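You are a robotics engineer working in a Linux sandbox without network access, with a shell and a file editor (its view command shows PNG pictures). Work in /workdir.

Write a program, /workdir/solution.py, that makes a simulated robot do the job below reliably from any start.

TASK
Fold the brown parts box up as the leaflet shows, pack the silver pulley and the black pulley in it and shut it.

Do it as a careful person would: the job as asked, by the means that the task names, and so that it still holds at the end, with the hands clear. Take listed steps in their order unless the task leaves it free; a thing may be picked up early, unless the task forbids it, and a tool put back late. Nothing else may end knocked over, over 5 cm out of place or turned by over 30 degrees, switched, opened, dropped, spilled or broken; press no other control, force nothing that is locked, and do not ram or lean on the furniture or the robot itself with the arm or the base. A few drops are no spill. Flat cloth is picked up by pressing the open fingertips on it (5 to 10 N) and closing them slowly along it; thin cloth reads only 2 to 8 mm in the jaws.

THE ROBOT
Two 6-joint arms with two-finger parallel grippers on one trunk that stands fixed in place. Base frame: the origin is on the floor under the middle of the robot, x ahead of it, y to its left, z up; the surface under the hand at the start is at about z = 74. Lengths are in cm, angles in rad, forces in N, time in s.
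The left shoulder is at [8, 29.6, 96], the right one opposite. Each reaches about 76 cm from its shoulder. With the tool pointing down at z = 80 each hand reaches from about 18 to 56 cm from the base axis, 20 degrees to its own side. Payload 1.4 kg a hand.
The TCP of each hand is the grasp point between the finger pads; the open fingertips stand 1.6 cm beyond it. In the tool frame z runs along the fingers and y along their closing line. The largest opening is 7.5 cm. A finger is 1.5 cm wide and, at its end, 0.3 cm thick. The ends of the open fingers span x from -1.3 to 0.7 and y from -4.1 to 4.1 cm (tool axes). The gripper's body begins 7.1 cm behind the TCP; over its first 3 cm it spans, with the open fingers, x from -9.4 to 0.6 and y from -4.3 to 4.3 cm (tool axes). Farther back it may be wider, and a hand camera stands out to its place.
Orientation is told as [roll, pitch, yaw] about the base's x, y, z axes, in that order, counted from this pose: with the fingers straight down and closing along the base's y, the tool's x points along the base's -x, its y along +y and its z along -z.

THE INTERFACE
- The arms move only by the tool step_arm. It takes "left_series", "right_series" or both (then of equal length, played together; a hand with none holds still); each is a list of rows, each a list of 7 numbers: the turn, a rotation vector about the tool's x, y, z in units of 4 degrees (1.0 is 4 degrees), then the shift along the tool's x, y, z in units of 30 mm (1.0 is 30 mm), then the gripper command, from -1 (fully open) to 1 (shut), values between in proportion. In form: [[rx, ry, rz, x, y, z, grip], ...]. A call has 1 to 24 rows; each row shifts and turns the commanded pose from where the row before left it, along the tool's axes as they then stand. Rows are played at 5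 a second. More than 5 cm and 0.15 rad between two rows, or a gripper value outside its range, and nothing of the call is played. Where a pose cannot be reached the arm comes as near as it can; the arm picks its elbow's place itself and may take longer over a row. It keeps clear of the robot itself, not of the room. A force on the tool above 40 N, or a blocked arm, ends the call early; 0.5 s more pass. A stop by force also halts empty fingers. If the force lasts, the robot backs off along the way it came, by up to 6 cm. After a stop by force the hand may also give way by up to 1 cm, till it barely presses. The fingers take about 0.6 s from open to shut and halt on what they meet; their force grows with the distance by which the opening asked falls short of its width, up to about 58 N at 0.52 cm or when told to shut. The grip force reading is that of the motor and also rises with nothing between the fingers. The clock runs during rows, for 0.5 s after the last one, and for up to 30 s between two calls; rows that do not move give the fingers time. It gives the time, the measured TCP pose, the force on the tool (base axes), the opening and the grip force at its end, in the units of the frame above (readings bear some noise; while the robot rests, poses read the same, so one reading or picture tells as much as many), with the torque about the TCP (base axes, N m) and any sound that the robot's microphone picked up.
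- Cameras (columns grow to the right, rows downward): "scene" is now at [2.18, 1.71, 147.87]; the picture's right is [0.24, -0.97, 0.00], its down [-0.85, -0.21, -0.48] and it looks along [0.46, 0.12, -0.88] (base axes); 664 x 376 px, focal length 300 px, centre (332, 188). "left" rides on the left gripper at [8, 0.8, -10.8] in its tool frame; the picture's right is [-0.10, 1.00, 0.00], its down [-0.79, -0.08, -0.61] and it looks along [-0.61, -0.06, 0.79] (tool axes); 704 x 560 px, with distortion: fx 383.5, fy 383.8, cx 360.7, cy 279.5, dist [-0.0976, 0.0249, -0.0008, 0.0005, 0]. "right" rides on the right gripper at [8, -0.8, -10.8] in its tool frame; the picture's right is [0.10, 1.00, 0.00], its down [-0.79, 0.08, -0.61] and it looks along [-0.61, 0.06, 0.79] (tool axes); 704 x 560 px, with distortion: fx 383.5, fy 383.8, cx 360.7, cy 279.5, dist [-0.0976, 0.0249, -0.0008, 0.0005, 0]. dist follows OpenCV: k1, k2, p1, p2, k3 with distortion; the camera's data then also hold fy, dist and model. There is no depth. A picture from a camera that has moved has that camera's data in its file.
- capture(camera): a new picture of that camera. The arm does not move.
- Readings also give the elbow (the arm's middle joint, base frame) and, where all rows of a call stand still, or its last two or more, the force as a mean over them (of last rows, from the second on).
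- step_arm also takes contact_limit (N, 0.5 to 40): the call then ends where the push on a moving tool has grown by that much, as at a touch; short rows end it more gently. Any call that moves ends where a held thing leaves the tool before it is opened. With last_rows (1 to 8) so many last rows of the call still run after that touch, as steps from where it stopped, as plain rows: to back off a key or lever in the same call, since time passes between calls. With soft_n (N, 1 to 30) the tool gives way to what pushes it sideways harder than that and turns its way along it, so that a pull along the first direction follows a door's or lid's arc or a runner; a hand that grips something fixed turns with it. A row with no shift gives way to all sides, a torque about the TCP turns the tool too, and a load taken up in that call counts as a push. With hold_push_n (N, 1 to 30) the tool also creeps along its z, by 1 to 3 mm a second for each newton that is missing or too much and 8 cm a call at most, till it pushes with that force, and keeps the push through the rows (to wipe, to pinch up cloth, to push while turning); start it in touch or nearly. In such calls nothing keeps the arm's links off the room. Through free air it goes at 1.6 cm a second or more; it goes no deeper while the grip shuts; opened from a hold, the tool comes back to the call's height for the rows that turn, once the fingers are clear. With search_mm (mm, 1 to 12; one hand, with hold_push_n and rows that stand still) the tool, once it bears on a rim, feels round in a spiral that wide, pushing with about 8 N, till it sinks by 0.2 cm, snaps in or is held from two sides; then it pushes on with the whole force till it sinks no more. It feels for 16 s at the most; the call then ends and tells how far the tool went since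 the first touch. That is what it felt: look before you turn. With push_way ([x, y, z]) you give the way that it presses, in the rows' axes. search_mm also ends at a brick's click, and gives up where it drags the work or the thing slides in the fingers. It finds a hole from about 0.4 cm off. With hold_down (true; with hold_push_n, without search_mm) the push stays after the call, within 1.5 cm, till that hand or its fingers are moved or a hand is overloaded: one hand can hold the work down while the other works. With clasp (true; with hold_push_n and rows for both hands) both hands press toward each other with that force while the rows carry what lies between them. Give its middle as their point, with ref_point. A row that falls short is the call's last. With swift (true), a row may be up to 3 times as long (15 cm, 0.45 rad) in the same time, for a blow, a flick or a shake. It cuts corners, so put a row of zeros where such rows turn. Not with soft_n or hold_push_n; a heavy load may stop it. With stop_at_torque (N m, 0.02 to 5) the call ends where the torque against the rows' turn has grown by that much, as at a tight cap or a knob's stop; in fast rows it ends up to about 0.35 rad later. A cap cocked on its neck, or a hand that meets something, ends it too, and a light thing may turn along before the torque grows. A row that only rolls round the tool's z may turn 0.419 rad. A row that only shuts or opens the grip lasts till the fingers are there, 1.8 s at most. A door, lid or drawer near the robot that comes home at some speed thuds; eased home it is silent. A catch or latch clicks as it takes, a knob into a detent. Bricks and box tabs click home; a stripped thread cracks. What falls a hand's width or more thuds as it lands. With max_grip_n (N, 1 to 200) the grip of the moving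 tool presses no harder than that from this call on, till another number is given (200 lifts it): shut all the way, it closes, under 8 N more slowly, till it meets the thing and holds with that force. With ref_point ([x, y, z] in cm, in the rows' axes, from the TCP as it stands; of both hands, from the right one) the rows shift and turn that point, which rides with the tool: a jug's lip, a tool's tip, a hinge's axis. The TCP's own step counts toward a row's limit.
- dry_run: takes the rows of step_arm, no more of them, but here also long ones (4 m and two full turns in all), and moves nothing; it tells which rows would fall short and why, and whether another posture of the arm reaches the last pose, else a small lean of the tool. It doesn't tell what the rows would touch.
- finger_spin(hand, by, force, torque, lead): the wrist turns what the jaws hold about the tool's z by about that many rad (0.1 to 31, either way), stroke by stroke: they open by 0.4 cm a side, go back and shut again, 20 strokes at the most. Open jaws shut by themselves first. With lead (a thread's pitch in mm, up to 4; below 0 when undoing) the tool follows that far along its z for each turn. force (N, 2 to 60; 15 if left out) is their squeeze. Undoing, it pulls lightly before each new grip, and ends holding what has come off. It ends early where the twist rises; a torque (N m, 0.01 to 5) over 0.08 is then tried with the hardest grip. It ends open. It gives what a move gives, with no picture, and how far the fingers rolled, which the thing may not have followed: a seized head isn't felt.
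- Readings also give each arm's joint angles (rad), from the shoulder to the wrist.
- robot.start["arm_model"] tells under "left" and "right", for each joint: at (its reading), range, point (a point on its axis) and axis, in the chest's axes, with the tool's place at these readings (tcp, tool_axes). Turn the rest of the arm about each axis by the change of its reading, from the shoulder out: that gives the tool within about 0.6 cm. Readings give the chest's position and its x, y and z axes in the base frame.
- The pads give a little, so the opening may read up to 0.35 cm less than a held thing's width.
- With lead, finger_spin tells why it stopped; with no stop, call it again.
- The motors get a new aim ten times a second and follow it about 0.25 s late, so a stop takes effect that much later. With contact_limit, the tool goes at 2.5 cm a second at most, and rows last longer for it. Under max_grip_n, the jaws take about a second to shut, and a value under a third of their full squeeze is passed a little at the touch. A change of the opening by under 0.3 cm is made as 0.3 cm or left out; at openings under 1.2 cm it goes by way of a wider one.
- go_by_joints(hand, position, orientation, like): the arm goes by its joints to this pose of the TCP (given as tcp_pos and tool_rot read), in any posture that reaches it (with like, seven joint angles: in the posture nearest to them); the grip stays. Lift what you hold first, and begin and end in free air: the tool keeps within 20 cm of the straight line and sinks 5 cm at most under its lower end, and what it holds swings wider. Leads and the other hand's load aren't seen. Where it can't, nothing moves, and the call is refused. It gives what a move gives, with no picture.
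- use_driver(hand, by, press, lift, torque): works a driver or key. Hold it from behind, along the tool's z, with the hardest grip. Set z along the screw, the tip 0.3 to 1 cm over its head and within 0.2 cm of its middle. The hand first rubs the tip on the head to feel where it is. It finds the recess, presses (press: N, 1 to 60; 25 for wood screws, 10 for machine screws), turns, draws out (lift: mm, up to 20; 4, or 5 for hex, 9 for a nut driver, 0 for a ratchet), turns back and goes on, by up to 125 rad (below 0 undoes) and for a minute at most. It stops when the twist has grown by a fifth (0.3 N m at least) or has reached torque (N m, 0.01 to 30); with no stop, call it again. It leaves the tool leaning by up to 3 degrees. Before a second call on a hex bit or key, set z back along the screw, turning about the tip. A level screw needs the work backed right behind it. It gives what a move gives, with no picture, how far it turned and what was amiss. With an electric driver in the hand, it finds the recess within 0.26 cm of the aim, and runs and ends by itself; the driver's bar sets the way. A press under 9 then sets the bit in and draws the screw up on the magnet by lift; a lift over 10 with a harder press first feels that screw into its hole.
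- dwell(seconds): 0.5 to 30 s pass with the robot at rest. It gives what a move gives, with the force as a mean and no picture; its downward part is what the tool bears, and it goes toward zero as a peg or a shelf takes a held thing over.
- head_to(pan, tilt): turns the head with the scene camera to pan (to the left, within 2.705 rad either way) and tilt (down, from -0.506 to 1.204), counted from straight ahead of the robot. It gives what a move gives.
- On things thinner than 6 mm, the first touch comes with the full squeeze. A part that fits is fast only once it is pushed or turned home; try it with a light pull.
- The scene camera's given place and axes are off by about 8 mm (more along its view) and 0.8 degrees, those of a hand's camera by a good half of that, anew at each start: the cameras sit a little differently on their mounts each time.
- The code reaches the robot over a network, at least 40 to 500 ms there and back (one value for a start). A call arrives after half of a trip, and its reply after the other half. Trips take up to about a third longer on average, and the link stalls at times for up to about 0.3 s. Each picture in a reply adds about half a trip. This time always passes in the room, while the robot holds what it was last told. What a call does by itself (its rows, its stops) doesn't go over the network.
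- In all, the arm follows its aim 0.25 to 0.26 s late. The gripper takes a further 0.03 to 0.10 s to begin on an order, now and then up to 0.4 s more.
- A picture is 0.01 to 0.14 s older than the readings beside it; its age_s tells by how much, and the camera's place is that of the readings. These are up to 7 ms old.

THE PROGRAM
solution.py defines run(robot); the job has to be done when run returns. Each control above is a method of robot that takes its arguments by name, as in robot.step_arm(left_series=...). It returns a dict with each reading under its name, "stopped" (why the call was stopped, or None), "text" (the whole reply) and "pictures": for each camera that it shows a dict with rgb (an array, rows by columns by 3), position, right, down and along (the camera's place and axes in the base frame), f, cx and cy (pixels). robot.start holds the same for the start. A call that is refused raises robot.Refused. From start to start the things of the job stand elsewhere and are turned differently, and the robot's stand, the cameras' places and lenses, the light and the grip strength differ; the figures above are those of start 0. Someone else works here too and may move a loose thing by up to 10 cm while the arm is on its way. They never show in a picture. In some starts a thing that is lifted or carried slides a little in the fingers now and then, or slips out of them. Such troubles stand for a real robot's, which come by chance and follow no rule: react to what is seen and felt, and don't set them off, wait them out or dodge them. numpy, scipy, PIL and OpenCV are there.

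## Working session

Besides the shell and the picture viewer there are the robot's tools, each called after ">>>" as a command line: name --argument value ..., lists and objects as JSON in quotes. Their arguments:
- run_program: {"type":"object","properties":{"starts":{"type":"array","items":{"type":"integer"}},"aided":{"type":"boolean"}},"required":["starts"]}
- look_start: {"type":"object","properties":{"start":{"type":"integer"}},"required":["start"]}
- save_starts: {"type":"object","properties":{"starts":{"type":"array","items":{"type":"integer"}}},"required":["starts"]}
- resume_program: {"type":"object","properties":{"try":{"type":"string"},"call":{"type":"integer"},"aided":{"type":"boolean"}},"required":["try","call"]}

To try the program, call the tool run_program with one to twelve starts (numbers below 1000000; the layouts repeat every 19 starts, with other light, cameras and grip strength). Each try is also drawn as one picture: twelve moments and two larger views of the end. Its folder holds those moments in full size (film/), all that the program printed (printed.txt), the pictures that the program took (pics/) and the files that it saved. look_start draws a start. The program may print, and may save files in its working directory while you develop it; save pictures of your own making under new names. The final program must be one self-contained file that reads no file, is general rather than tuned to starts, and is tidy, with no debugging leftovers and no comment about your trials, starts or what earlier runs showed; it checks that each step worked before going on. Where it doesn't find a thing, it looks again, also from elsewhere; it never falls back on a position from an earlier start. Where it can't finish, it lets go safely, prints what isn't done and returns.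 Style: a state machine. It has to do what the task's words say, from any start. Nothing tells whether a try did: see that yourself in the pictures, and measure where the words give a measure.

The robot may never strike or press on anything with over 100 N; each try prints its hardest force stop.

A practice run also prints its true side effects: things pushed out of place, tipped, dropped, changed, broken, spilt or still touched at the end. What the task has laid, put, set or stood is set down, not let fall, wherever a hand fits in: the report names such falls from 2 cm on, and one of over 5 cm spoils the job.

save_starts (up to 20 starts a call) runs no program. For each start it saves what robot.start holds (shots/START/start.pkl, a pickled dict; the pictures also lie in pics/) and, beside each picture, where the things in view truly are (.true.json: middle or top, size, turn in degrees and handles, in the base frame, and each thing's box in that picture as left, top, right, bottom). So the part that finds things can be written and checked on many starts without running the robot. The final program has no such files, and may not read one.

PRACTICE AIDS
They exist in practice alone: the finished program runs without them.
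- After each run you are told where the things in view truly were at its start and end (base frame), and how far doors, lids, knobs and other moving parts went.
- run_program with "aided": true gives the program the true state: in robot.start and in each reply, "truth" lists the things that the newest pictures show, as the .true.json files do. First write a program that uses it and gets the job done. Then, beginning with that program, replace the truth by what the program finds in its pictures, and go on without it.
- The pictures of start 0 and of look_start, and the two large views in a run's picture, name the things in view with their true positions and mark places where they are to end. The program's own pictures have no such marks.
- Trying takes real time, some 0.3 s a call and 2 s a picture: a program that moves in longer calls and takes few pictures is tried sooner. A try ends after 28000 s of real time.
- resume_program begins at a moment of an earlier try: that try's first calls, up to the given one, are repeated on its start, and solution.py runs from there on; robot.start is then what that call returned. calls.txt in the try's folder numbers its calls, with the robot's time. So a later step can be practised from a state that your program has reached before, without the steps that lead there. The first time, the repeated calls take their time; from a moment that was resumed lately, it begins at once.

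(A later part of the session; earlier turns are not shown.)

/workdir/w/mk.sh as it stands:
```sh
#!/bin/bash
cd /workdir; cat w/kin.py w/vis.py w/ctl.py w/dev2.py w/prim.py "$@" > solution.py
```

```bash
cd /workdir; ls; ls s; wc -l s/*.py; cat s/final.py; cat s/mk.sh
```

```text
pics
runs
s
s_bak108
s_bak123
s_bak130
s_bak132
s_bak151
s_bak156
s_bak170
s_bak173
s_bak176
s_bak196
s_bak198
s_bak203
s_bak208
s_bak209
s_bak210
s_bak210b
s_bak212
s_bak213
shots
solution.py
start0
states2.pkl
w
a_kin.py
b_box.py
c_rig.py
d_eye.py
e_ways.py
f_base.py
final.py
g_ready.py
h_fold.py
j_lid.py
k_states.py
mk.sh
t.py
x_dev.py
   141 s/a_kin.py
    89 s/b_box.py
   264 s/c_rig.py
   293 s/d_eye.py
   198 s/e_ways.py
   220 s/f_base.py
    11 s/final.py
   197 s/g_ready.py
   298 s/h_fold.py
   137 s/j_lid.py
   115 s/k_states.py
    20 s/t.py
   110 s/x_dev.py
  2093 total
import glob,re
src=''.join(open(f).read() for f in sorted(glob.glob('/workdir/s/[a-s]_*.py')))
src=''.join(l for l in src.splitlines(True) if not re.match(r'\s*self\.(note|mark)\(',l))
head='''"""Fold a parts box from its flat blank, pack two pulleys in it and shut it.

A model of the blank, with an angle for each crease, is fitted to the camera pictures after every step. The arms are
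calibrated against the blank itself, and press with chosen forces by way of their soft joints. The job is a state
machine (STATES, at the end). Lengths are in cm, forces in N, joint angles in rad and all other angles in degrees.
"""
'''
open('/workdir/solution.py','w').write(head+src.rstrip('\n')+'\n\n\ndef run(robot):\n    Job(robot).run()\n')
#!/bin/bash
cd /workdir; cat s/[a-w]_*.py s/x_dev.py s/t.py > solution.py; python3 -c "import ast;ast.parse(open('solution.py').read())"
```

```bash
cd /workdir; cat s/h_fold.py
```

```text
    # ---- folding

    def report(self, *names): print('  ' + ', '.join(f'{name} at {self.angles[name]:.0f} degrees' for name in names))

    def pinch_at(self, name):
        """The pinch that the arms take best, and which is unlike those that have just been tried in vain."""
        fold = FOLDS[name]
        kinds = list(product(SIGN, np.linspace(-fold.slack, fold.slack, 5), (0, 1), (-24, -12, -3, 4, 12, 22)))

        def penalty(hand, along, _, pitch):
            # A little under 0, the fingers stand on the corners of their pads.
            return 0.008 * abs(pitch + 3) + 0.02 * (pitch > 0) + sum(0.02 * (kind[0] == hand) * ((kind[1] == along) + (kind[3] == pitch)) for kind in self.tried)
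        avoid = Shape(self.angles).rims(without=[name])
        self.tried.append(kinds[self.pick([(kind[0], Pinch(fold, *kind).keys(self.angles[name] < 9), penalty(*kind)) for kind in kinds], 'the ' + name, avoid, 0.09)])
        pinch = Pinch(fold, *self.tried[-1])
        self.note('pinch', name, pinch.hand, pinch.point, math.degrees(math.asin(pinch.R[2, 0])))
        self.rig.park(OTHER[pinch.hand])
        return pinch

    def hover(self, hand, way, height=10, close_look=True):
        planned = self.box
        self.approach(hand, way, height)
        self.sense(hand if close_look else None)
        if apart(self.box, planned) > 2.5:
            raise Setback('the box has moved')

    def inspect(self, name):
        """Look along a panel from above, and find the angles of its crease and of those that it carries anew."""
        options = [(hand, [Pinch(FOLDS[name], hand, 0, flip, pitch).way(0, 6, lift=8)], 0.002 * abs(pitch)) for hand in SIGN for flip in (0, 1) for pitch in (-24, -12, 0, 12, 22)]
        hand, ways, _ = options[self.pick(options, 'the ' + name, self.obstacles(), 0)]
        self.rig.park(OTHER[hand])
        self.approach(hand, ways[0])
        self.sense(hand, [(crease, -50 if crease in EARS else -1, 112) for crease in NAMES if CARRIES[NAMES.index(name), NAMES.index(crease)]])

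    def reach_out(self, name):
        """How far beyond its crease a panel reaches, with what it carries."""
        shape, fold = Shape(self.angles), FOLDS[name]
        carried = CARRIES[NAMES.index(name)][RIM_PANEL] & ~np.isin(RIM_PANEL, [NAMES.index(ear) for ear in EARS]) & (np.abs(RIM[:, 1] + 16.7) > 0.15)
        return float(((shape.points()[carried, :2] - fold.point) @ fold.outward).max())

    def land(self, pinch, name, roll, wide, press):
        """Come down astride the panel and stand the inner finger on the card."""
        aside = pinch.out * np.clip(pinch.inset + self.reach_out(name) + 0.8 - wide, 0, 1.5)
        above = [pinch.way(-2.3, wide, lift=lift) for lift in (7, 1)]
        self.hover(pinch.hand, shifted(above[0], aside))
        self.steer(pinch.hand, [shifted(above[1], aside), pinch.way(-2.3, wide, lift=0.6, rows=2)], (1, 1, 0), 3, max_grip_n=200)
        self.move(pinch.hand, [pinch.way(-2.3, wide, 0, 2), pinch.way(roll, wide, press, 4)])

    def leave_pinch(self, pinch, name, roll, width, press, also=()):
        wide = min(OPEN, max(6.3, width + 1))
        self.move(pinch.hand, [pinch.way(roll, width + 0.3, press, jaws=min(OPEN, width + 1)), pinch.way(roll, wide, press * 0.8, 2),
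                               pinch.way(roll, wide, 0, 5), pinch.way(roll * 0.8, wide, lift=3.5), pinch.way(0, wide, lift=7)], max_grip_n=200)
        self.sense(pinch.hand, [(name, -1, 112), *also])

    def bite(self, name):
        """Take a flat panel by its cut edge and roll the hand, far enough for the panel to stay off the mat."""
        pinch, sprung = self.pinch_at(name), False
        hand, arm, length = pinch.hand, self.arms[pinch.hand], pinch.fold.length
        span, aside = min(7.4, length + 3.9), pinch.out * max(0, self.reach_out(name) - length - 0.2)
        pinch.inset = span - length - 0.9
        self.hover(hand, shifted(pinch.way(0, span, lift=7), aside))
        for gap in (0.9, 1.2, 0.6, 1.5, 0.8):
            pinch.inset, pinch.level = span - length - gap, pinch.level + 1.5 if sprung else 4
            self.steer(hand, [shifted(pinch.standing(0, span, lift=1.5), aside), pinch.standing(0, span, lift=1, rows=2)], tries=2, max_grip_n=200)
            self.move(hand, [pinch.standing(0, span, rows=3), pinch.standing(0, span, 24, rows=4)])
            arm.trim = arm.trim + Z * np.clip((arm.actual()[0] - arm.goal[0])[2], -0.6, 0.6)
            roll, held = 0, False
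            if sprung or self.feel_edge(pinch, span, length + pinch.inset - 1.1):
                roll, held = self.pry(pinch, span - gap if sprung else arm.opening)
            self.note('held', name, gap, float(pinch.level), roll)
            width = min(OPEN, arm.opening + 1.2)
            self.move(hand, [pinch.standing(roll, width, 12, rows=4), pinch.standing(roll, width, rows=4), pinch.standing(roll * 0.8, width, lift=2)], max_grip_n=200)
            if roll >= pinch.fold.roll and held:
                break
            sprung = roll >= 11
        self.move(hand, [pinch.way(0, span, lift=7)])
        self.sense(hand, [(name, -1, 50)])

    def feel_edge(self, pinch, span, narrow):
        """Lower the outer finger little by little till the closing jaws meet the edge. Then stand it on the mat,
        and roll back till the inner finger bears again. Tells whether the jaws hold the edge."""
        hand, arm = pinch.hand, self.arms[pinch.hand]
        for pinch.level in np.arange(1, -7, -1.3):
            self.move(hand, [pinch.standing(0, width, 24, rows=rows) for width, rows in ((span, 2), (narrow, 3), (narrow, 2))], max_grip_n=12)
            if arm.squeeze > 8 and arm.opening > narrow + 0.3:
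                break
        else:
            return False
        width, caught = arm.opening, pinch.level
        self.box = Frame(self.box.R, self.box.out(pinch.out * ((self.box.into(arm.actual()[0]) - self.prying(pinch, 0, width, None, 0, 0).tip) @ pinch.out)))
        self.move(hand, [self.prying(pinch, 0, width, width + 0.35, 27, 0)], max_grip_n=200)
        for i, pinch.level in enumerate(np.arange(min(caught - 4, -6), caught, 0.8)):
            narrow = width - 0.5 - 0.15 * min(i, 4)
            self.move(hand, [self.prying(pinch, 0, width, jaws, 29, 5) for jaws in (width + 0.35, narrow, narrow)], max_grip_n=22)
            self.note('catch', float(pinch.level), width, arm.opening, arm.squeeze)
            if arm.squeeze > 6:
                break
        return True

    def prying(self, pinch, roll, width, jaws, press, draw):
        """The inner finger pressed on the card and the edge on the outer fingertip, drawn inward as hard as the wrist bears."""
        arm, width = self.arms[pinch.hand], width + 0.1
        pinch.inset = width * cosd(roll) - math.sqrt(pinch.fold.length ** 2 - (width * sind(roll)) ** 2)
        ways = [pinch.standing(roll, width, press, pull, 3, jaws) for pull in range(draw, -1, -1)]
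        return next((way for way in ways if np.abs(arm.give(arm.q, self.box.R @ way.push, self.box.R @ way.at))[3:].max() < 0.85 * MOST_GIVE[3]), ways[-1])

    def pry(self, pinch, width):
        """Roll the squeezing hand step by step, with pauses in which the crease sets. Tells how far the edge came along."""
        hand, arm, squeeze, reached = pinch.hand, self.arms[pinch.hand], 27, 0
        jaws, least = min(arm.width, width), pinch.fold.roll
        for roll in [roll for roll in (1, 2, 4.5, 8, 11, 14, 17.5, 21, 24, 27, 30, 33) if roll <= least + 6]:
            before, jaws = min(width, arm.opening), jaws if min(width, arm.opening) > jaws + 0.45 else min(width, arm.opening) - 0.7
            squeeze = min(squeeze, np.interp(roll, (8, 14), (27, 13)))
            self.move(hand, [self.prying(pinch, roll, before, jaws, 29, 8 if roll < 20 else 4)], max_grip_n=float(squeeze))
            self.note('pry', roll, arm.opening - pinch.fold.length, arm.squeeze, arm.force[2], true_text(self.r))
            if roll > 2 and arm.squeeze < 3:
                return reached, False
            if roll > 1 and arm.opening < before - 0.25:
                squeeze = min(squeeze, max(arm.squeeze + 3, 16))
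            reached = roll
            if roll >= least and arm.opening < pinch.fold.length + 0.8:
                break
            if roll == 11:
                self.rig.wait(5)
        self.rig.wait(8)
        return reached, True

    def lift(self, name, angle):
        """Bend up a panel that is too low to slide along a finger. Its edge sticks to the outer pad, and the jaws close
        faster than it comes, so that the slipping inner finger keeps up the squeeze."""
        pinch, now, press = self.pinch_at(name), self.angles[name], 25
        hand, arm, reach, (out, height) = pinch.hand, self.arms[pinch.hand], self.reach_out(name), pinch.edge(now)
        pinch.inset = 6.9 - reach
        self.land(pinch, name, -1, OPEN, press)
        for roll in (-1, 3):
            self.move(hand, [pinch.way(roll, min(arm.opening, pinch.inset + out), press, rows, pinch.inset + out - 2) for rows in (4, 2)], max_grip_n=11)
        height, arm.width, ways = height + 0.25, arm.opening, []
        now, inset = pinch.holding(roll, arm.opening + 0.2, height), pinch.inset
        self.note('holding', now, pinch.inset, height)
        for share in np.linspace(0.08, 1, 12):
            pinch.inset = max(0.3, inset - 1.2 * share)
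            roll, width = pinch.touching(now + share * (angle - now), height)
            ways.append(pinch.way(min(roll, ROLL), width - 0.2, press))
        self.move(hand, ways, max_grip_n=30)
        self.rig.wait(12)
        self.note('held', name, self.arms[hand].opening, self.arms[hand].squeeze)
        self.leave_pinch(pinch, name, min(roll, ROLL), width, press)

    def bend(self, name, angle):
        """Bend a steep panel over to that angle and hold it there, so that the crease sets."""
        pinch, now, press = self.pinch_at(name), min(self.angles[name], 88), 25
        hand, reach, height = pinch.hand, max(self.reach_out(name), 0.3), pinch.edge(now)[1] - 0.4
        pinch.inset = np.clip(6.9 - reach, 0.9, 5.3)
        self.land(pinch, name, 3, min(OPEN, pinch.inset + reach + 1), press)
        short = pinch.fingertip_short()
        bears = pinch.fold.load and short < 1 and angle > 140
        steps = pinch.course(now, height, min(angle, 140) if bears or short >= 1 else angle)
        for stage in np.array_split(steps, 4):
            self.move(hand, [pinch.way(roll, width, press, 2) for roll, width in stage], max_grip_n=200)
        roll, width = steps[-1]
        if bears:
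            load = pinch.fold.load + 3 * min(len(self.tried) - 1, 2)
            self.move(hand, [pinch.bearing(140 + share * (angle - 140), short, roll * (1 - 0.8 * share), width + 0.5 * share, -load * (Z + 0.2 * pinch.out), 3)
                             for share in (0.2, 0.4, 0.6, 0.8, 1, 1)])
        self.rig.wait(15)
        self.note('held', name, self.arms[hand].opening, self.arms[hand].squeeze)
        self.move(hand, [pinch.way(roll, width + 0.3, press, 10 if bears else 1)])
        ears = [ear for ear in EARS if bears and ear.startswith(name[:4])]
        self.angles.update(dict.fromkeys(ears, -22))
        self.leave_pinch(pinch, name, roll, width, press, [(ear, -50, 5) for ear in ears])

    def crease(self, name, goal, most):
        """Work on a panel till it stays at the goal angle, bending it no farther than `most`."""
        for _ in range(10):
            before = self.angles[name]
            if before >= goal - 2.5 * min(len(self.tried), 3) * (before > 42):
                return self.tried.clear()
            if before < 9:
                self.bite(name)
            elif before < 42:
                self.lift(name, min(most, 85))
            else:
                self.bend(name, most)
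            if self.angles[name] > before + 4:
                self.tried.clear()
            self.report(name)
            self.mark(name)
        raise Setback(f'the {name} does not stay up')

    def fold_ear(self, name, goal=150):
        """Sweep an ear round with the shut fingertips and hold it there. Its side wall is leant out before,
        so that the ear clears the floor, and is set upright again once both its ears are in."""
        side, start = name.split()[0] + ' side', min(self.angles[name], 60) - (25 if self.angles[name] < 20 else 35)
        last = all(self.angles[ear] > 60 for ear in EARS if ear != name and ear.startswith(name[:4]))
        sweeps = [Sweep(name, hand, R, follow) for hand in SIGN for R, _ in upright_tools((0, 14, 25)) for follow in (0, 0.3, 0.6)]
        options = [(s.hand, [s.way(start, lift=6)] + [s.way(a) for a in (start, 20, 80, goal)], s.penalty()) for s in sweeps]
        i, (holder, hold) = self.pick_with_holder(options, [(x, y) for x in (-4, 4) for y in (-12, -4, 4, 14, 22)], 'the ' + name)
        sweep, hand, way = sweeps[i], sweeps[i].hand, sweeps[i].way
        self.note('ear', hand, holder, hold.tip, sweep.R[:, 2], sweep.R[:, 0], sweep.follow, options[i][2])
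        self.rig.park(hand)
        self.hold_down(holder, hold, 12)
        self.hover(hand, way(start, lift=6))
        self.steer(hand, [sweep.at_side(120, 1, lift=3.5), sweep.at_side(120, 1, rows=4)], max_grip_n=200)
        self.steer(hand, [sweep.at_side(95, 1, rows=3)])
        self.move(hand, [sweep.at_side(66, 1, 0.7, rows=6), sweep.at_side(66, 1, 0.7, rows=2)])
        self.move(hand, [sweep.at_side(105, 1, rows=3), sweep.at_side(105, 1, lift=3.5), way(start, lift=5)])
        self.steer(hand, [way(start, rows=5)])
        for stage in np.array_split(np.linspace(start, goal, 30), 5):
            self.steer(hand, [way(a, 0.7) for a in stage], axes=(0.5, 0.5, 0.5))
        self.move(hand, [way(goal, 0.7, rows=2)])
        self.rig.wait(10)
        self.note('held', name)
        self.move(hand, [way(a, height=1.2) for a in np.linspace(goal, 45, 10)] + [way(45, lift=5)])
        if last:
            self.steer(hand, [sweep.at_side(50, -1, lift=4), sweep.at_side(50, -1, rows=4)])
            self.steer(hand, [sweep.at_side(80, -1, rows=4)])
            self.move(hand, [sweep.at_side(98, -1, 2, rows=5), sweep.at_side(98, -1, 2, rows=4)])
            self.move(hand, [sweep.at_side(65, -1, rows=4), sweep.at_side(65, -1, lift=4), way(45, lift=6)])
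        self.let_go(holder)
        self.angles[side] = 89 if last else 80
        views = self.sense(hand, [(name, -50, 115), (side, 65, 98)])
        folded = scan_angle(views, self.angles, name, 78, 100)
        # An ear that is seen edge-on hardly shows, so it counts as folded unless the pictures speak against it.
        if self.angles[name] < 60 and support(views, folded) > support(views, self.angles) - 6:
            self.angles = folded
        self.report(name, side)

    def hem(self): return self.angles['wall top'] + self.angles['inner wall']

    def plan_lock(self):
        """A clamp for the front wall, and how the other hand, leaning out of its way, holds the floor, which would tip up."""
        clamps = [Clamp(hand, yaw, pitch, x) for hand in SIGN for yaw in (0, 180) for pitch in (-30, -20, -10, 0, 12, 24) for x in (-5, -2.5, 0, 2.5, 5)]
        pressing = self.worth(self.rate([(c.hand, [c.way(90, lean, 1, back=-4) for lean in (0, -22)], 0.0) for c in clamps])[0], 0.0)
        options = [(c.hand, [c.before(5), c.way(90, 50, 5), c.way(100, 0, OPEN), c.way(90, 0, 1)], max(0, COMFORT - worth) + 0.02 * abs(c.x))
                   for c, worth in zip(clamps, pressing)]
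        holds = [(hand, [Way(vec(x, y, CARD + tip_drop(R, 0)) + off, R, 0.0) for off in (-8 * R[:, 2], NONE, -2 * Z)], 0.003 * abs(x) + 0.002 * (lean - 38) + 0.06 * (y - 5.5))
                 for hand in SIGN for yaw in range(0, 360, 30) for lean in (30, 38) for R in [about(X, -lean) @ tool(yaw)] for x in (-2, 0, 2) for y in (4.7, 5.5, 6.5)]
        worth, choice = self.best_pair(options, holds, (), Shape(self.angles).rims())
        return worth, choice and (clamps[choice[0]], holds[choice[1]][1][1])

    def raise_front(self, clamp):
        hand = clamp.hand
        self.hover(hand, clamp.before(5))
        self.steer(hand, [clamp.before(1.5, 4)], max_grip_n=200)
        self.steer(hand, [clamp.before(0, 3)])
        self.move(hand, [clamp.way(25, 50, OPEN, rows=5, height=3.1)])
        for stage in np.array_split(np.linspace(35, 100, 15), 5):
            self.steer(hand, [clamp.way(a, max(0, 80 - a), OPEN, heading(a + 90) * min(4, (a - 25) / 5), height=3) for a in stage])
        for leans in ((8, 16, 24), (32, 40, 45)):
            self.steer(hand, [clamp.way(100, lean, OPEN, Y * (6.5 + lean / 16) - Z * 2, 2, height=3) for lean in leans], axes=(1, 0.3, 1))
        self.steer(hand, [clamp.on_hem(max(58, self.hem() - 25), Y * 9 - Z, 8)], axes=(1, 0.3, 1))

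    def roll_hem(self, clamp):
        """Close the jaws on the front wall and the hem. Its tabs drag on the floor, so the fingers push at its very edge."""
        hand, arm, hem = clamp.hand, self.arms[clamp.hand], self.hem()
        for stage in np.array_split(np.linspace(min(hem, 120), 146, 15), 5):
            self.steer(hand, [clamp.on_hem(a, Y * np.interp(a, (90, 130), (8, 5)) - Z * 3) for a in stage], axes=(1, 0.3, 0.6), max_grip_n=15)
            if arm.opening > arm.width + 1.2:
                raise Setback('the hem does not go over the ears')
        self.move(hand, [clamp.way(90, -3, 3.3, Y * 3 - Z * 6, rows, height=0.2) for rows in (4, 2)], max_grip_n=200)
        for lean, width in ((-3, 2.4), (-3, 1.4), (0, 1), (8, 1), (16, 1)):
            self.move(hand, [clamp.shut(lean, Y * 2 - Z * 5, 0.2, width)])
            if arm.opening < 1:
                break
        else:
            raise Setback('the inner wall does not come up to the ears')
        self.move(hand, [clamp.way(90, 0, arm.opening + 0.6, Y * 2, 4, height=height) for height in (0.4, 2.1)])

    def press_hem(self, clamp, clicks):
        """Lean the squeezing jaws inward, so that the inner finger draws the hem down, till that many clicks have been heard."""
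        for lean, squeeze, press in ((-18, 26, 20), (-22, 34, 25), (-22, 46, 28)):
            if self.rig.clicks >= clicks:
                break
            self.move(clamp.hand, [clamp.shut(0, Y * 2 - Z * press / 2)], max_grip_n=10)
            self.move(clamp.hand, [clamp.shut(0, Y * 2 - Z * press / 2), clamp.shut(lean / 2, Y * 2 - Z * press), clamp.shut(lean, Y * 2 - Z * press)], max_grip_n=squeeze)
        return self.rig.clicks >= clicks

    def lock(self):
        """Stand the front wall up and roll the hem down over the ears, while the other hand holds the box; then press the tabs home."""
        clamp, hold = self.choose(self.plan_lock, 'the front wall', 0.06)
        hand, holder, arm, clicks = clamp.hand, OTHER[clamp.hand], self.arms[clamp.hand], self.rig.clicks
        self.note('clamp', hand, clamp.x, clamp.R[:, 0], hold.tip, hold.R[:, 0])
        self.rig.park(hand)
        self.hold_down(holder, hold, 22, 0.46)
        self.raise_front(clamp)
        self.mark('upright')
        self.roll_hem(clamp)
        self.let_go(holder)
        self.rig.park(holder)
        self.mark('clamped')
        locked = self.press_hem(clamp, clicks + 2)
        self.move(hand, [clamp.shut(-10, -Z * 5)._replace(width=arm.opening + 2)], max_grip_n=200)
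        self.move(hand, [clamp.way(90, 0, arm.opening + 0.5, rows=3), clamp.way(90, 0, arm.opening + 1, back=7)])
        self.angles.update(dict.fromkeys(('front wall', 'wall top', 'inner wall', 'left front ear', 'right front ear', 'left side', 'right side'), 90))
        if not locked:
            self.angles.update({'front wall': 60, 'wall top': 55, 'inner wall': 65})
            raise Setback('the tabs have not clicked home')
        self.sense(hand)
```

```bash
cd /workdir; cat s/k_states.py
```

```text
    # ---- the states

    def learn_hands(self):
        self.calibrate_scene()
        for hand in SIGN:
            self.calibrate(hand, 9)

    def centre(self):
        self.home = self.best_place(8)
        self.note('home', self.home.p, self.home.yaw, self.rig.bench.leaflet.p, self.rig.bench.leaflet.yaw)
        self.slide_to(self.home)
        self.calibrate_scene()
        for hand in SIGN:
            self.calibrate(hand, 4)

    def raise_sides(self):
        for name in ('right side', 'left side'):
            self.crease(name, 85, 155)

    def fold_ears(self):
        for name in EARS:
            self.repeat(lambda: self.fold_ear(name), lambda: self.angles[name] > 76, f'the {name} does not stay in')
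            self.mark(name)

    def bend_hem(self):
        self.crease('wall top', 68, 138)

    def close_front(self):
        self.crease('front wall', 20, 85)
        self.repeat(self.lock, lambda: self.angles['front wall'] > 82, 'the front wall does not lock')

    def fold_lid_panels(self):
        self.crease('flap', 56, 108)
        for name in ('right wing', 'left wing'):
            self.crease(name, 84, 165)
            self.bend(name, 165)
            self.tried.clear()

    def stand_back_wall(self):
        if self.lid_is_flat():
            self.home = self.best_place(3)
            self.slide_to(self.home)
        self.repeat(self.raise_back, lambda: self.swing() > 18, 'the back wall does not stay up')

    def shut(self):
        self.repeat(self.close_lid, lambda: self.swing() > (168 if self.tucked else 177), 'the lid does not stay shut')

    def repeat(self, step, done, trouble):
        for _ in range(3):
            if not done():
                step()
        if not done():
            raise Setback(trouble)

    def withdraw(self):
        """Set down what is held, and draw both hands back from whatever they touch."""
        with suppress(Setback):
            if self.load:
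                self.check_load()
                tip, R = self.arms[self.load].actual()
                self.set_down(Way(self.box.into(vec(*tip[:2], TABLE + grip_offset(R)[2])), self.box.R.T @ R))
        self.load = None
        for hand in sorted(SIGN, key=lambda hand: self.arms[hand].width == OPEN):
            if self.arms[hand].actual()[0][2] < TABLE + 22:
                with suppress(Setback):
                    self.rig.retreat(hand)
        self.rig.rest()

    def take_stock(self, state, panels):
        if state == 'shut the lid':
            self.look_at_lid()
        elif self.rig.bench:
            self.sense(None, [('back wall', 0, 95), ('lid', -10, 20)] * (state == 'raise the back wall'))
        for name in panels:
            self.inspect(name)

    def run(self):
        """Go through the states. After a setback the hands draw back, look at the box anew and take the same state up again."""
        state, setbacks, begun = 'survey', 0, self.rig.clock
        while state and setbacks <= PATIENCE and self.rig.clock < begun + LONGEST:
            step, panels, after = STATES[state]
            print(f'{self.rig.clock:.0f} s: {state}')
            try:
                if setbacks:
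                    self.withdraw()
                    self.take_stock(state, panels)
                step(self)
                state, setbacks, begun, self.tried = after, 0, self.rig.clock, []
                self.mark(f'> {state}')
            except Setback as setback:
                print(f'  setback: {setback}')
                setbacks += 1
                self.mark('setback')
        with suppress(Setback):
            self.withdraw()
        print('not done: ' + ', '.join(list(STATES)[list(STATES).index(state):]) if state else 'the pulleys are packed and the box is shut')


SIDES = ['left side', 'right side']
LID_PANELS = ['flap', 'left wing', 'right wing']
# name: what is done, the panels that are looked at anew after a setback, the next state
STATES = {
    'survey': (Job.survey, [], 'learn the hands'),
    'learn the hands': (Job.learn_hands, [], 'clear the pulleys away'),
    'clear the pulleys away': (Job.clear_away, [], 'centre the blank'),
    'centre the blank': (Job.centre, [], 'raise the sides'),
    'raise the sides': (Job.raise_sides, SIDES, 'fold the ears'),
    'fold the ears': (Job.fold_ears, SIDES, 'bend the hem'),
    'bend the hem': (Job.bend_hem, ['wall top'], 'close the front'),
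    'close the front': (Job.close_front, ['front wall'], 'fold the flap and wings'),
    'fold the flap and wings': (Job.fold_lid_panels, LID_PANELS, 'raise the back wall'),
    'raise the back wall': (Job.stand_back_wall, [], 'pack the pulleys'),
    'pack the pulleys': (Job.pack, [], 'shut the lid'),
    'shut the lid': (Job.shut, [], None),
}
```

```bash
cd /workdir; cat s/a_kin.py s/b_box.py
```

```text
import math
from collections import namedtuple
from contextlib import suppress
from itertools import product

import cv2
import numpy as np
from scipy.optimize import least_squares
from scipy.spatial.distance import cdist
from scipy.spatial.transform import Rotation

# ---------------------------------------------------------------- geometry helpers

X, Y, Z = np.eye(3)
NONE = np.zeros(3)
DOWN = np.diag([-1., 1., -1.])      # tool axes with the fingers straight down
TABLE = 74.0


def vec(*v): return np.array(v, float)
def unit(v): return np.asarray(v, float) / np.linalg.norm(v)
def sind(a): return math.sin(math.radians(a))
def cosd(a): return math.cos(math.radians(a))
def turn(v): return Rotation.from_rotvec(v).as_matrix()
def rotvec(R): return Rotation.from_matrix(R).as_rotvec()
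def about(axis, degrees): return turn(np.asarray(axis, float) * math.radians(degrees))
def rot_x(a): return np.array([[1, 0, 0], [0, math.cos(a), -math.sin(a)], [0, math.sin(a), math.cos(a)]])
def rot_y(a): return np.array([[math.cos(a), 0, math.sin(a)], [0, 1, 0], [-math.sin(a), 0, math.cos(a)]])
def rot_z(a): return np.array([[math.cos(a), -math.sin(a), 0], [math.sin(a), math.cos(a), 0], [0, 0, 1]])


def tool(yaw, pitch=0.0, roll=0.0):
    """Tool axes for angles in degrees, counted from the fingers pointing down."""
    return rot_z(math.radians(yaw)) @ rot_y(math.radians(pitch)) @ rot_x(math.radians(roll)) @ DOWN


class Frame(namedtuple('Frame', 'R p')):
    """Axes and origin of a thing in the base frame."""

    @classmethod
    def on_table(cls, x, y, yaw): return cls(rot_z(math.radians(yaw)), vec(x, y, TABLE))

    @property
    def yaw(self): return math.degrees(math.atan2(self.R[1, 0], self.R[0, 0]))
    def flat(self): return Frame.on_table(*self.p[:2], self.yaw)
    def out(self, points): return np.asarray(points) @ self.R.T + self.p
    def into(self, points): return (np.asarray(points) - self.p) @ self.R


BASE = Frame(np.eye(3), NONE)


def apart(a, b):
    """How far two places on the table differ; four degrees count as a centimetre."""
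    return math.hypot(*(a.p - b.p)[:2], (a.yaw - b.yaw) / 4)


# ---------------------------------------------------------------- arm kinematics

SIGN = {'left': 1, 'right': -1}
OTHER = {'left': 'right', 'right': 'left'}
LOWEST = vec(-2.583, -1.536, 0.035, -1.536, 0.035, -2.059)
HIGHEST = vec(3.019, 2.059, 3.054, 1.536, 3.107, 2.059)
STIFFNESS = vec(80, 80, 80, 10, 10, 10)         # N m per rad
UPPER_ARM, FOREARM, ELBOW_BEND, WRIST = 26.4, math.hypot(24.5, 6), math.atan2(6, 24.5), 7.4
FLANGE_TO_TCP = vec(-4.4, 0, -16.63)
TIP = vec(-0.27, 0, 1.82)                       # end of the fingers in the tool frame
APEX = vec(0.52, 0, 1.5)                        # the corner of a fingertip that the hand camera sees
# Spheres (x, y, z, radius; tool frame) round a hand, and the radii along the forearm and wrist.
HAND = np.array([[-.4, 1, -.39, 1.19], [-4.47, 1.73, -5.44, 1.03], [-2.13, 4.88, -6.69, 1.34], [-6.83, 4.81, -9.3, .3],
                 [-6.24, 1.21, -17.13, 5.43], [9.8, 1.2, -11.6, 1.7], [2.35, .47, -12.92, 1.4]])
HAND = np.r_[HAND, HAND * [1, -1, 1, 1]]
RADII = np.r_[HAND[:, 3], 5, 4.5, 4, 4, 4, 4.09, 3.37, 3.43]
BULK = np.r_[HAND[:, 2] < -6, [True] * 8]       # the spheres that are not on the fingers


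def shoulder(hand): return vec(6, 30 * SIGN[hand], 96)


def forward(hand, q):
    """TCP, tool axes and the Jacobian of the fingertips for six joint angles."""
    s = SIGN[hand]
    A = rot_z(-s * q[0])
    across, points = A[:, 1], [shoulder(hand), shoulder(hand) + 2 * A[:, 0]]
    for angle, link in ((q[1], (0, 0, UPPER_ARM)), (q[2] - math.pi / 2, (24.5, 0, 6)), (q[3] - math.pi / 2, (0, 0, -WRIST))):
        A = A @ rot_y(angle)
        points.append(points[-1] + A @ link)
    B = A @ rot_x(s * (q[4] - math.pi / 2)) @ rot_z(s * q[5])
    tcp, R = points[4] + B @ FLANGE_TO_TCP, B @ DOWN
    axes = np.array([-s * Z, across, across, across, s * A[:, 0], s * B[:, 2]])
    return tcp, R, np.c_[np.cross(axes, tcp + R @ TIP - np.array(points + points[4:])), axes].T


def inverse(hand, tcp, R):
    """Joint angles, their margin to the limits and the arm's spheres, for one pose or an array of poses."""
    s, A = SIGN[hand], R @ DOWN
    flange = tcp - A @ FLANGE_TO_TCP
    W = flange - shoulder(hand)
    azimuth = np.arctan2(W[..., 1], W[..., 0])
    c, n = np.cos(azimuth), np.sin(azimuth)
    ahead = c[..., None] * A[..., 0, :] + n[..., None] * A[..., 1, :]
    aside = c[..., None] * A[..., 1, :] - n[..., None] * A[..., 0, :]
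    tilt = np.arctan2(ahead[..., 2], A[..., 2, 2])
    r, z = np.hypot(W[..., 0], W[..., 1]) - 2 + WRIST * np.sin(tilt), W[..., 2] + WRIST * np.cos(tilt)
    span = np.hypot(r, z)
    bend = np.arccos(np.clip((span ** 2 - UPPER_ARM ** 2 - FOREARM ** 2) / (2 * UPPER_ARM * FOREARM), -1, 1))
    lift = np.arctan2(r, z) - np.arctan2(FOREARM * np.sin(bend), UPPER_ARM + FOREARM * np.cos(bend))
    q = np.stack([-s * azimuth, lift, bend + ELBOW_BEND, tilt - lift - bend - ELBOW_BEND + math.pi,
                  math.pi / 2 - s * np.arcsin(np.clip(aside[..., 2], -1, 1)), s * np.arctan2(aside[..., 0], aside[..., 1])], -1)
    margin = np.minimum(np.minimum(q - LOWEST, HIGHEST - q).min(-1), (UPPER_ARM + FOREARM - span) / 10)

    def point(r, z): return shoulder(hand) + np.stack([(r + 2) * c, (r + 2) * n, z], -1)
    elbow, wrist = point(UPPER_ARM * np.sin(lift), UPPER_ARM * np.cos(lift)), point(r, z)
    links = np.stack([elbow + t * (wrist - elbow) for t in np.linspace(0, 1, 6)] + [(wrist + flange) / 2, flange], -2)
    return q, margin, np.concatenate([tcp[..., None, :] + np.einsum('...ij,kj->...ki', R, HAND[:, :3]), links], -2)


def gap_to_body(spheres):
    """Clearance to the plate that carries both arms."""
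    dx, dz = spheres[..., 0] - 17.6, np.abs(spheres[..., 2] - 83.5) - 2.8
    return (np.hypot(np.maximum(dx, 0), np.maximum(dz, 0)) + np.minimum(np.maximum(dx, dz), 0) - RADII).min(-1)


def rooms_between(arm, others):
    """The room that an arm leaves to each of several others; any of them may take a number of postures."""
    distance = cdist(arm.reshape(-1, 3), others.reshape(-1, 3)).reshape(-1, len(RADII), others.size // 3).min(0) - RADII[:, None]
    return (distance.min(0).reshape(len(others), -1, len(RADII)) - RADII).min((1, 2)) / 20 - 0.18


def gap_to_hand(points, tips, R, widths):
    """Least clearance between some points and the fingers and body of a hand, for an array of poses."""
    x, y, z = np.moveaxis(np.einsum('...ji,...nj->...ni', R, points - tips[..., None, :]), -1, 0)
    aside = np.abs(y) - widths[..., None] / 2
    finger = np.max([z, x - 0.85, (-x - 0.75 + 0.8 * z) / 1.28, -aside, aside - 0.3 + 0.2 * z, -z - 9], 0)
    return np.minimum(finger, np.max([z + 8.9, x - 1, -x - 9.2, np.abs(y) - 4.9], 0)).min(-1)


def tip_drop(R, width):
    """How far the lowest corner of the fingertips lies under their middle."""
    return 0.7 * abs(R[2, 0]) + (width / 2 + 0.15) * abs(R[2, 1])

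# ---------------------------------------------------------------- the box

CARD = 0.3
def _mirror(poly): return [(-x, y) for x, y in poly][::-1]
def _sym(half): return half + _mirror(half)
_side = [(9.15, -7.82), (13.07, -7.82), (13.07, 7.82), (9.15, 7.82)]
_fear = [(9.45, -12.87), (11.88, -12.87), (12.87, -10.85), (12.87, -7.82), (9.45, -7.82)]
_bear = [(9.45, 7.82), (12.87, 7.82), (12.87, 10.5), (11.88, 12.48), (9.45, 12.48)]
_wing = [(8.68, 12.65), (9.3, 12.8), (9.92, 13.24), (10.62, 13.99), (11.24, 14.98), (11.82, 16.1), (11.82, 25.57), (8.68, 26.8)]
# name: parent, point on the crease, crease axis, outline (anticlockwise, on the flat blank)
PANELS = {
    'floor': (None, None, None, _sym([(9.15, -8.16), (9.15, 8.16)])),
    'left side': ('floor', (-9.15, 0), (0, 1), _mirror(_side)),
    'right side': ('floor', (9.15, 0), (0, -1), _side),
    'left front ear': ('left side', (0, -7.82), (-1, 0), _mirror(_fear)),
    'right front ear': ('right side', (0, -7.82), (-1, 0), _fear),
    'left back ear': ('left side', (0, 7.82), (1, 0), _mirror(_bear)),
    'right back ear': ('right side', (0, 7.82), (1, 0), _bear),
    'front wall': ('floor', (0, -8.16), (-1, 0), _sym([(9.3, -12.07), (9.3, -9.2), (9.15, -8.16)])),
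    'wall top': ('front wall', (0, -12.07), (-1, 0), _sym([(8.9, -12.73), (8.9, -12.07)])),
    'inner wall': ('wall top', (0, -12.73), (-1, 0), _sym([(3.25, -16.47), (3.4, -16.77), (6.7, -16.77), (6.85, -16.47), (8.6, -16.47), (8.89, -12.73)])),
    'back wall': ('floor', (0, 8.16), (1, 0), _sym([(9.15, 8.16), (9.15, 12.05)])),
    'lid': ('back wall', (0, 12.05), (1, 0), _sym([(8.68, 12.05), (8.68, 27.34)])),
    'left wing': ('lid', (-8.68, 0), (0, 1), _mirror(_wing)),
    'right wing': ('lid', (8.68, 0), (0, -1), _wing),
    'flap': ('lid', (0, 27.34), (1, 0), _sym([(8.28, 27.34), (7.07, 30.5)])),
}
SLOT = [(3.22, -7.3), (6.87, -7.3), (6.87, -7.73), (3.22, -7.73)]
NAMES = list(PANELS)

PARENT = [NAMES.index(PANELS[name][0]) if name != 'floor' else 0 for name in NAMES]
HINGE = np.array([(0, 0, 0)] + [(*PANELS[name][1], 0) for name in NAMES[1:]], float)
AXIS = np.array([(0, 0, 0)] + [(*PANELS[name][2], 0) for name in NAMES[1:]], float)
CARRIES = np.eye(len(NAMES), dtype=bool)        # [i, j]: crease i moves panel j
for _i in range(1, len(NAMES)):
    CARRIES[:, _i] |= CARRIES[:, PARENT[_i]]


def half_planes(outline):
    hull = cv2.convexHull(np.array(outline, 'f4'))[:, 0].astype(float)
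    normals = [unit([b[1] - a[1], a[0] - b[0]]) for a, b in zip(hull, np.roll(hull, -1, 0))]
    return np.resize([[*n, -n @ a] for n, a in zip(normals, hull)], (8, 3))


BOUNDS = np.array([half_planes(PANELS[name][3]) for name in NAMES])


def outline_points(gap=0.4):
    """Points round each panel: place, way out, panel, and their crease (0 on a cut edge, -1 at a slot)."""
    rows = []
    for i, outline in [(i, PANELS[name][3]) for i, name in enumerate(NAMES)] + [(0, SLOT), (0, _mirror(SLOT))]:
        for a, b in zip(np.array(outline), np.roll(outline, -1, 0)):
            n, count = unit([b[1] - a[1], a[0] - b[0]]), int(np.linalg.norm(b - a) / gap)
            for p in a + np.outer((np.arange(count) + 0.5) / max(count, 1), b - a):
                beside = [j for j in np.nonzero((BOUNDS @ [*(p + 0.03 * n), 1]).max(1) < 0)[0] if j != i]
                rows.append([*p, 0, *n, 0, i, -1 if len(outline) == 4 and abs(p[1] + 7.5) < 0.3 and i == 0 and abs(p[0]) < 7 else max(i, beside[0]) if beside else 0])
    rows = np.array(rows)
    return rows[:, :3], rows[:, 3:6], rows[:, 6].astype(int), rows[:, 7].astype(int)


RIM, RIM_OUT, RIM_PANEL, RIM_CREASE = outline_points()


class Shape:
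    """The box in its own frame, with its creases at given angles."""

    def __init__(self, angles):
        self.angles = np.array([0] + [angles[name] for name in NAMES[1:]], float)
        self.R, self.p = Rotation.from_rotvec(AXIS * np.radians(self.angles)[:, None]).as_matrix(), np.zeros((len(NAMES), 3))
        self.p[0] = Z * CARD / 2
        for i, parent in list(enumerate(PARENT))[1:]:
            self.p[i] = self.p[parent] + self.R[parent] @ (HINGE[i] - self.R[i] @ HINGE[i])
            self.R[i] = self.R[parent] @ self.R[i]

    def frame(self, name): return Frame(self.R[NAMES.index(name)], self.p[NAMES.index(name)])

    def points(self): return np.einsum('nij,nj->ni', self.R[RIM_PANEL], RIM) + self.p[RIM_PANEL]

    def rims(self, without=()):
        """Points round the panels that stand off the mat, but for those that the named creases carry."""
        points = self.points()
        return points[(points[:, 2] > 0.8) & ~CARRIES[[NAMES.index(name) for name in without]].any(0)[RIM_PANEL]][::2]

    def hits(self, eye, rays):
        """How far along each ray the plane of each panel is met within its outline."""
        start, way = np.einsum('ikj,ik->ij', self.R, eye - self.p)[:, None], rays @ self.R
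        far = -start[..., 2] / (way[..., 2] + 1e-12)
        met = (start + far[..., None] * way) * [1, 1, 0] + Z
        return np.where((far > 0) & ((met @ BOUNDS.transpose(0, 2, 1)).max(-1) < 0), far, np.inf)
```

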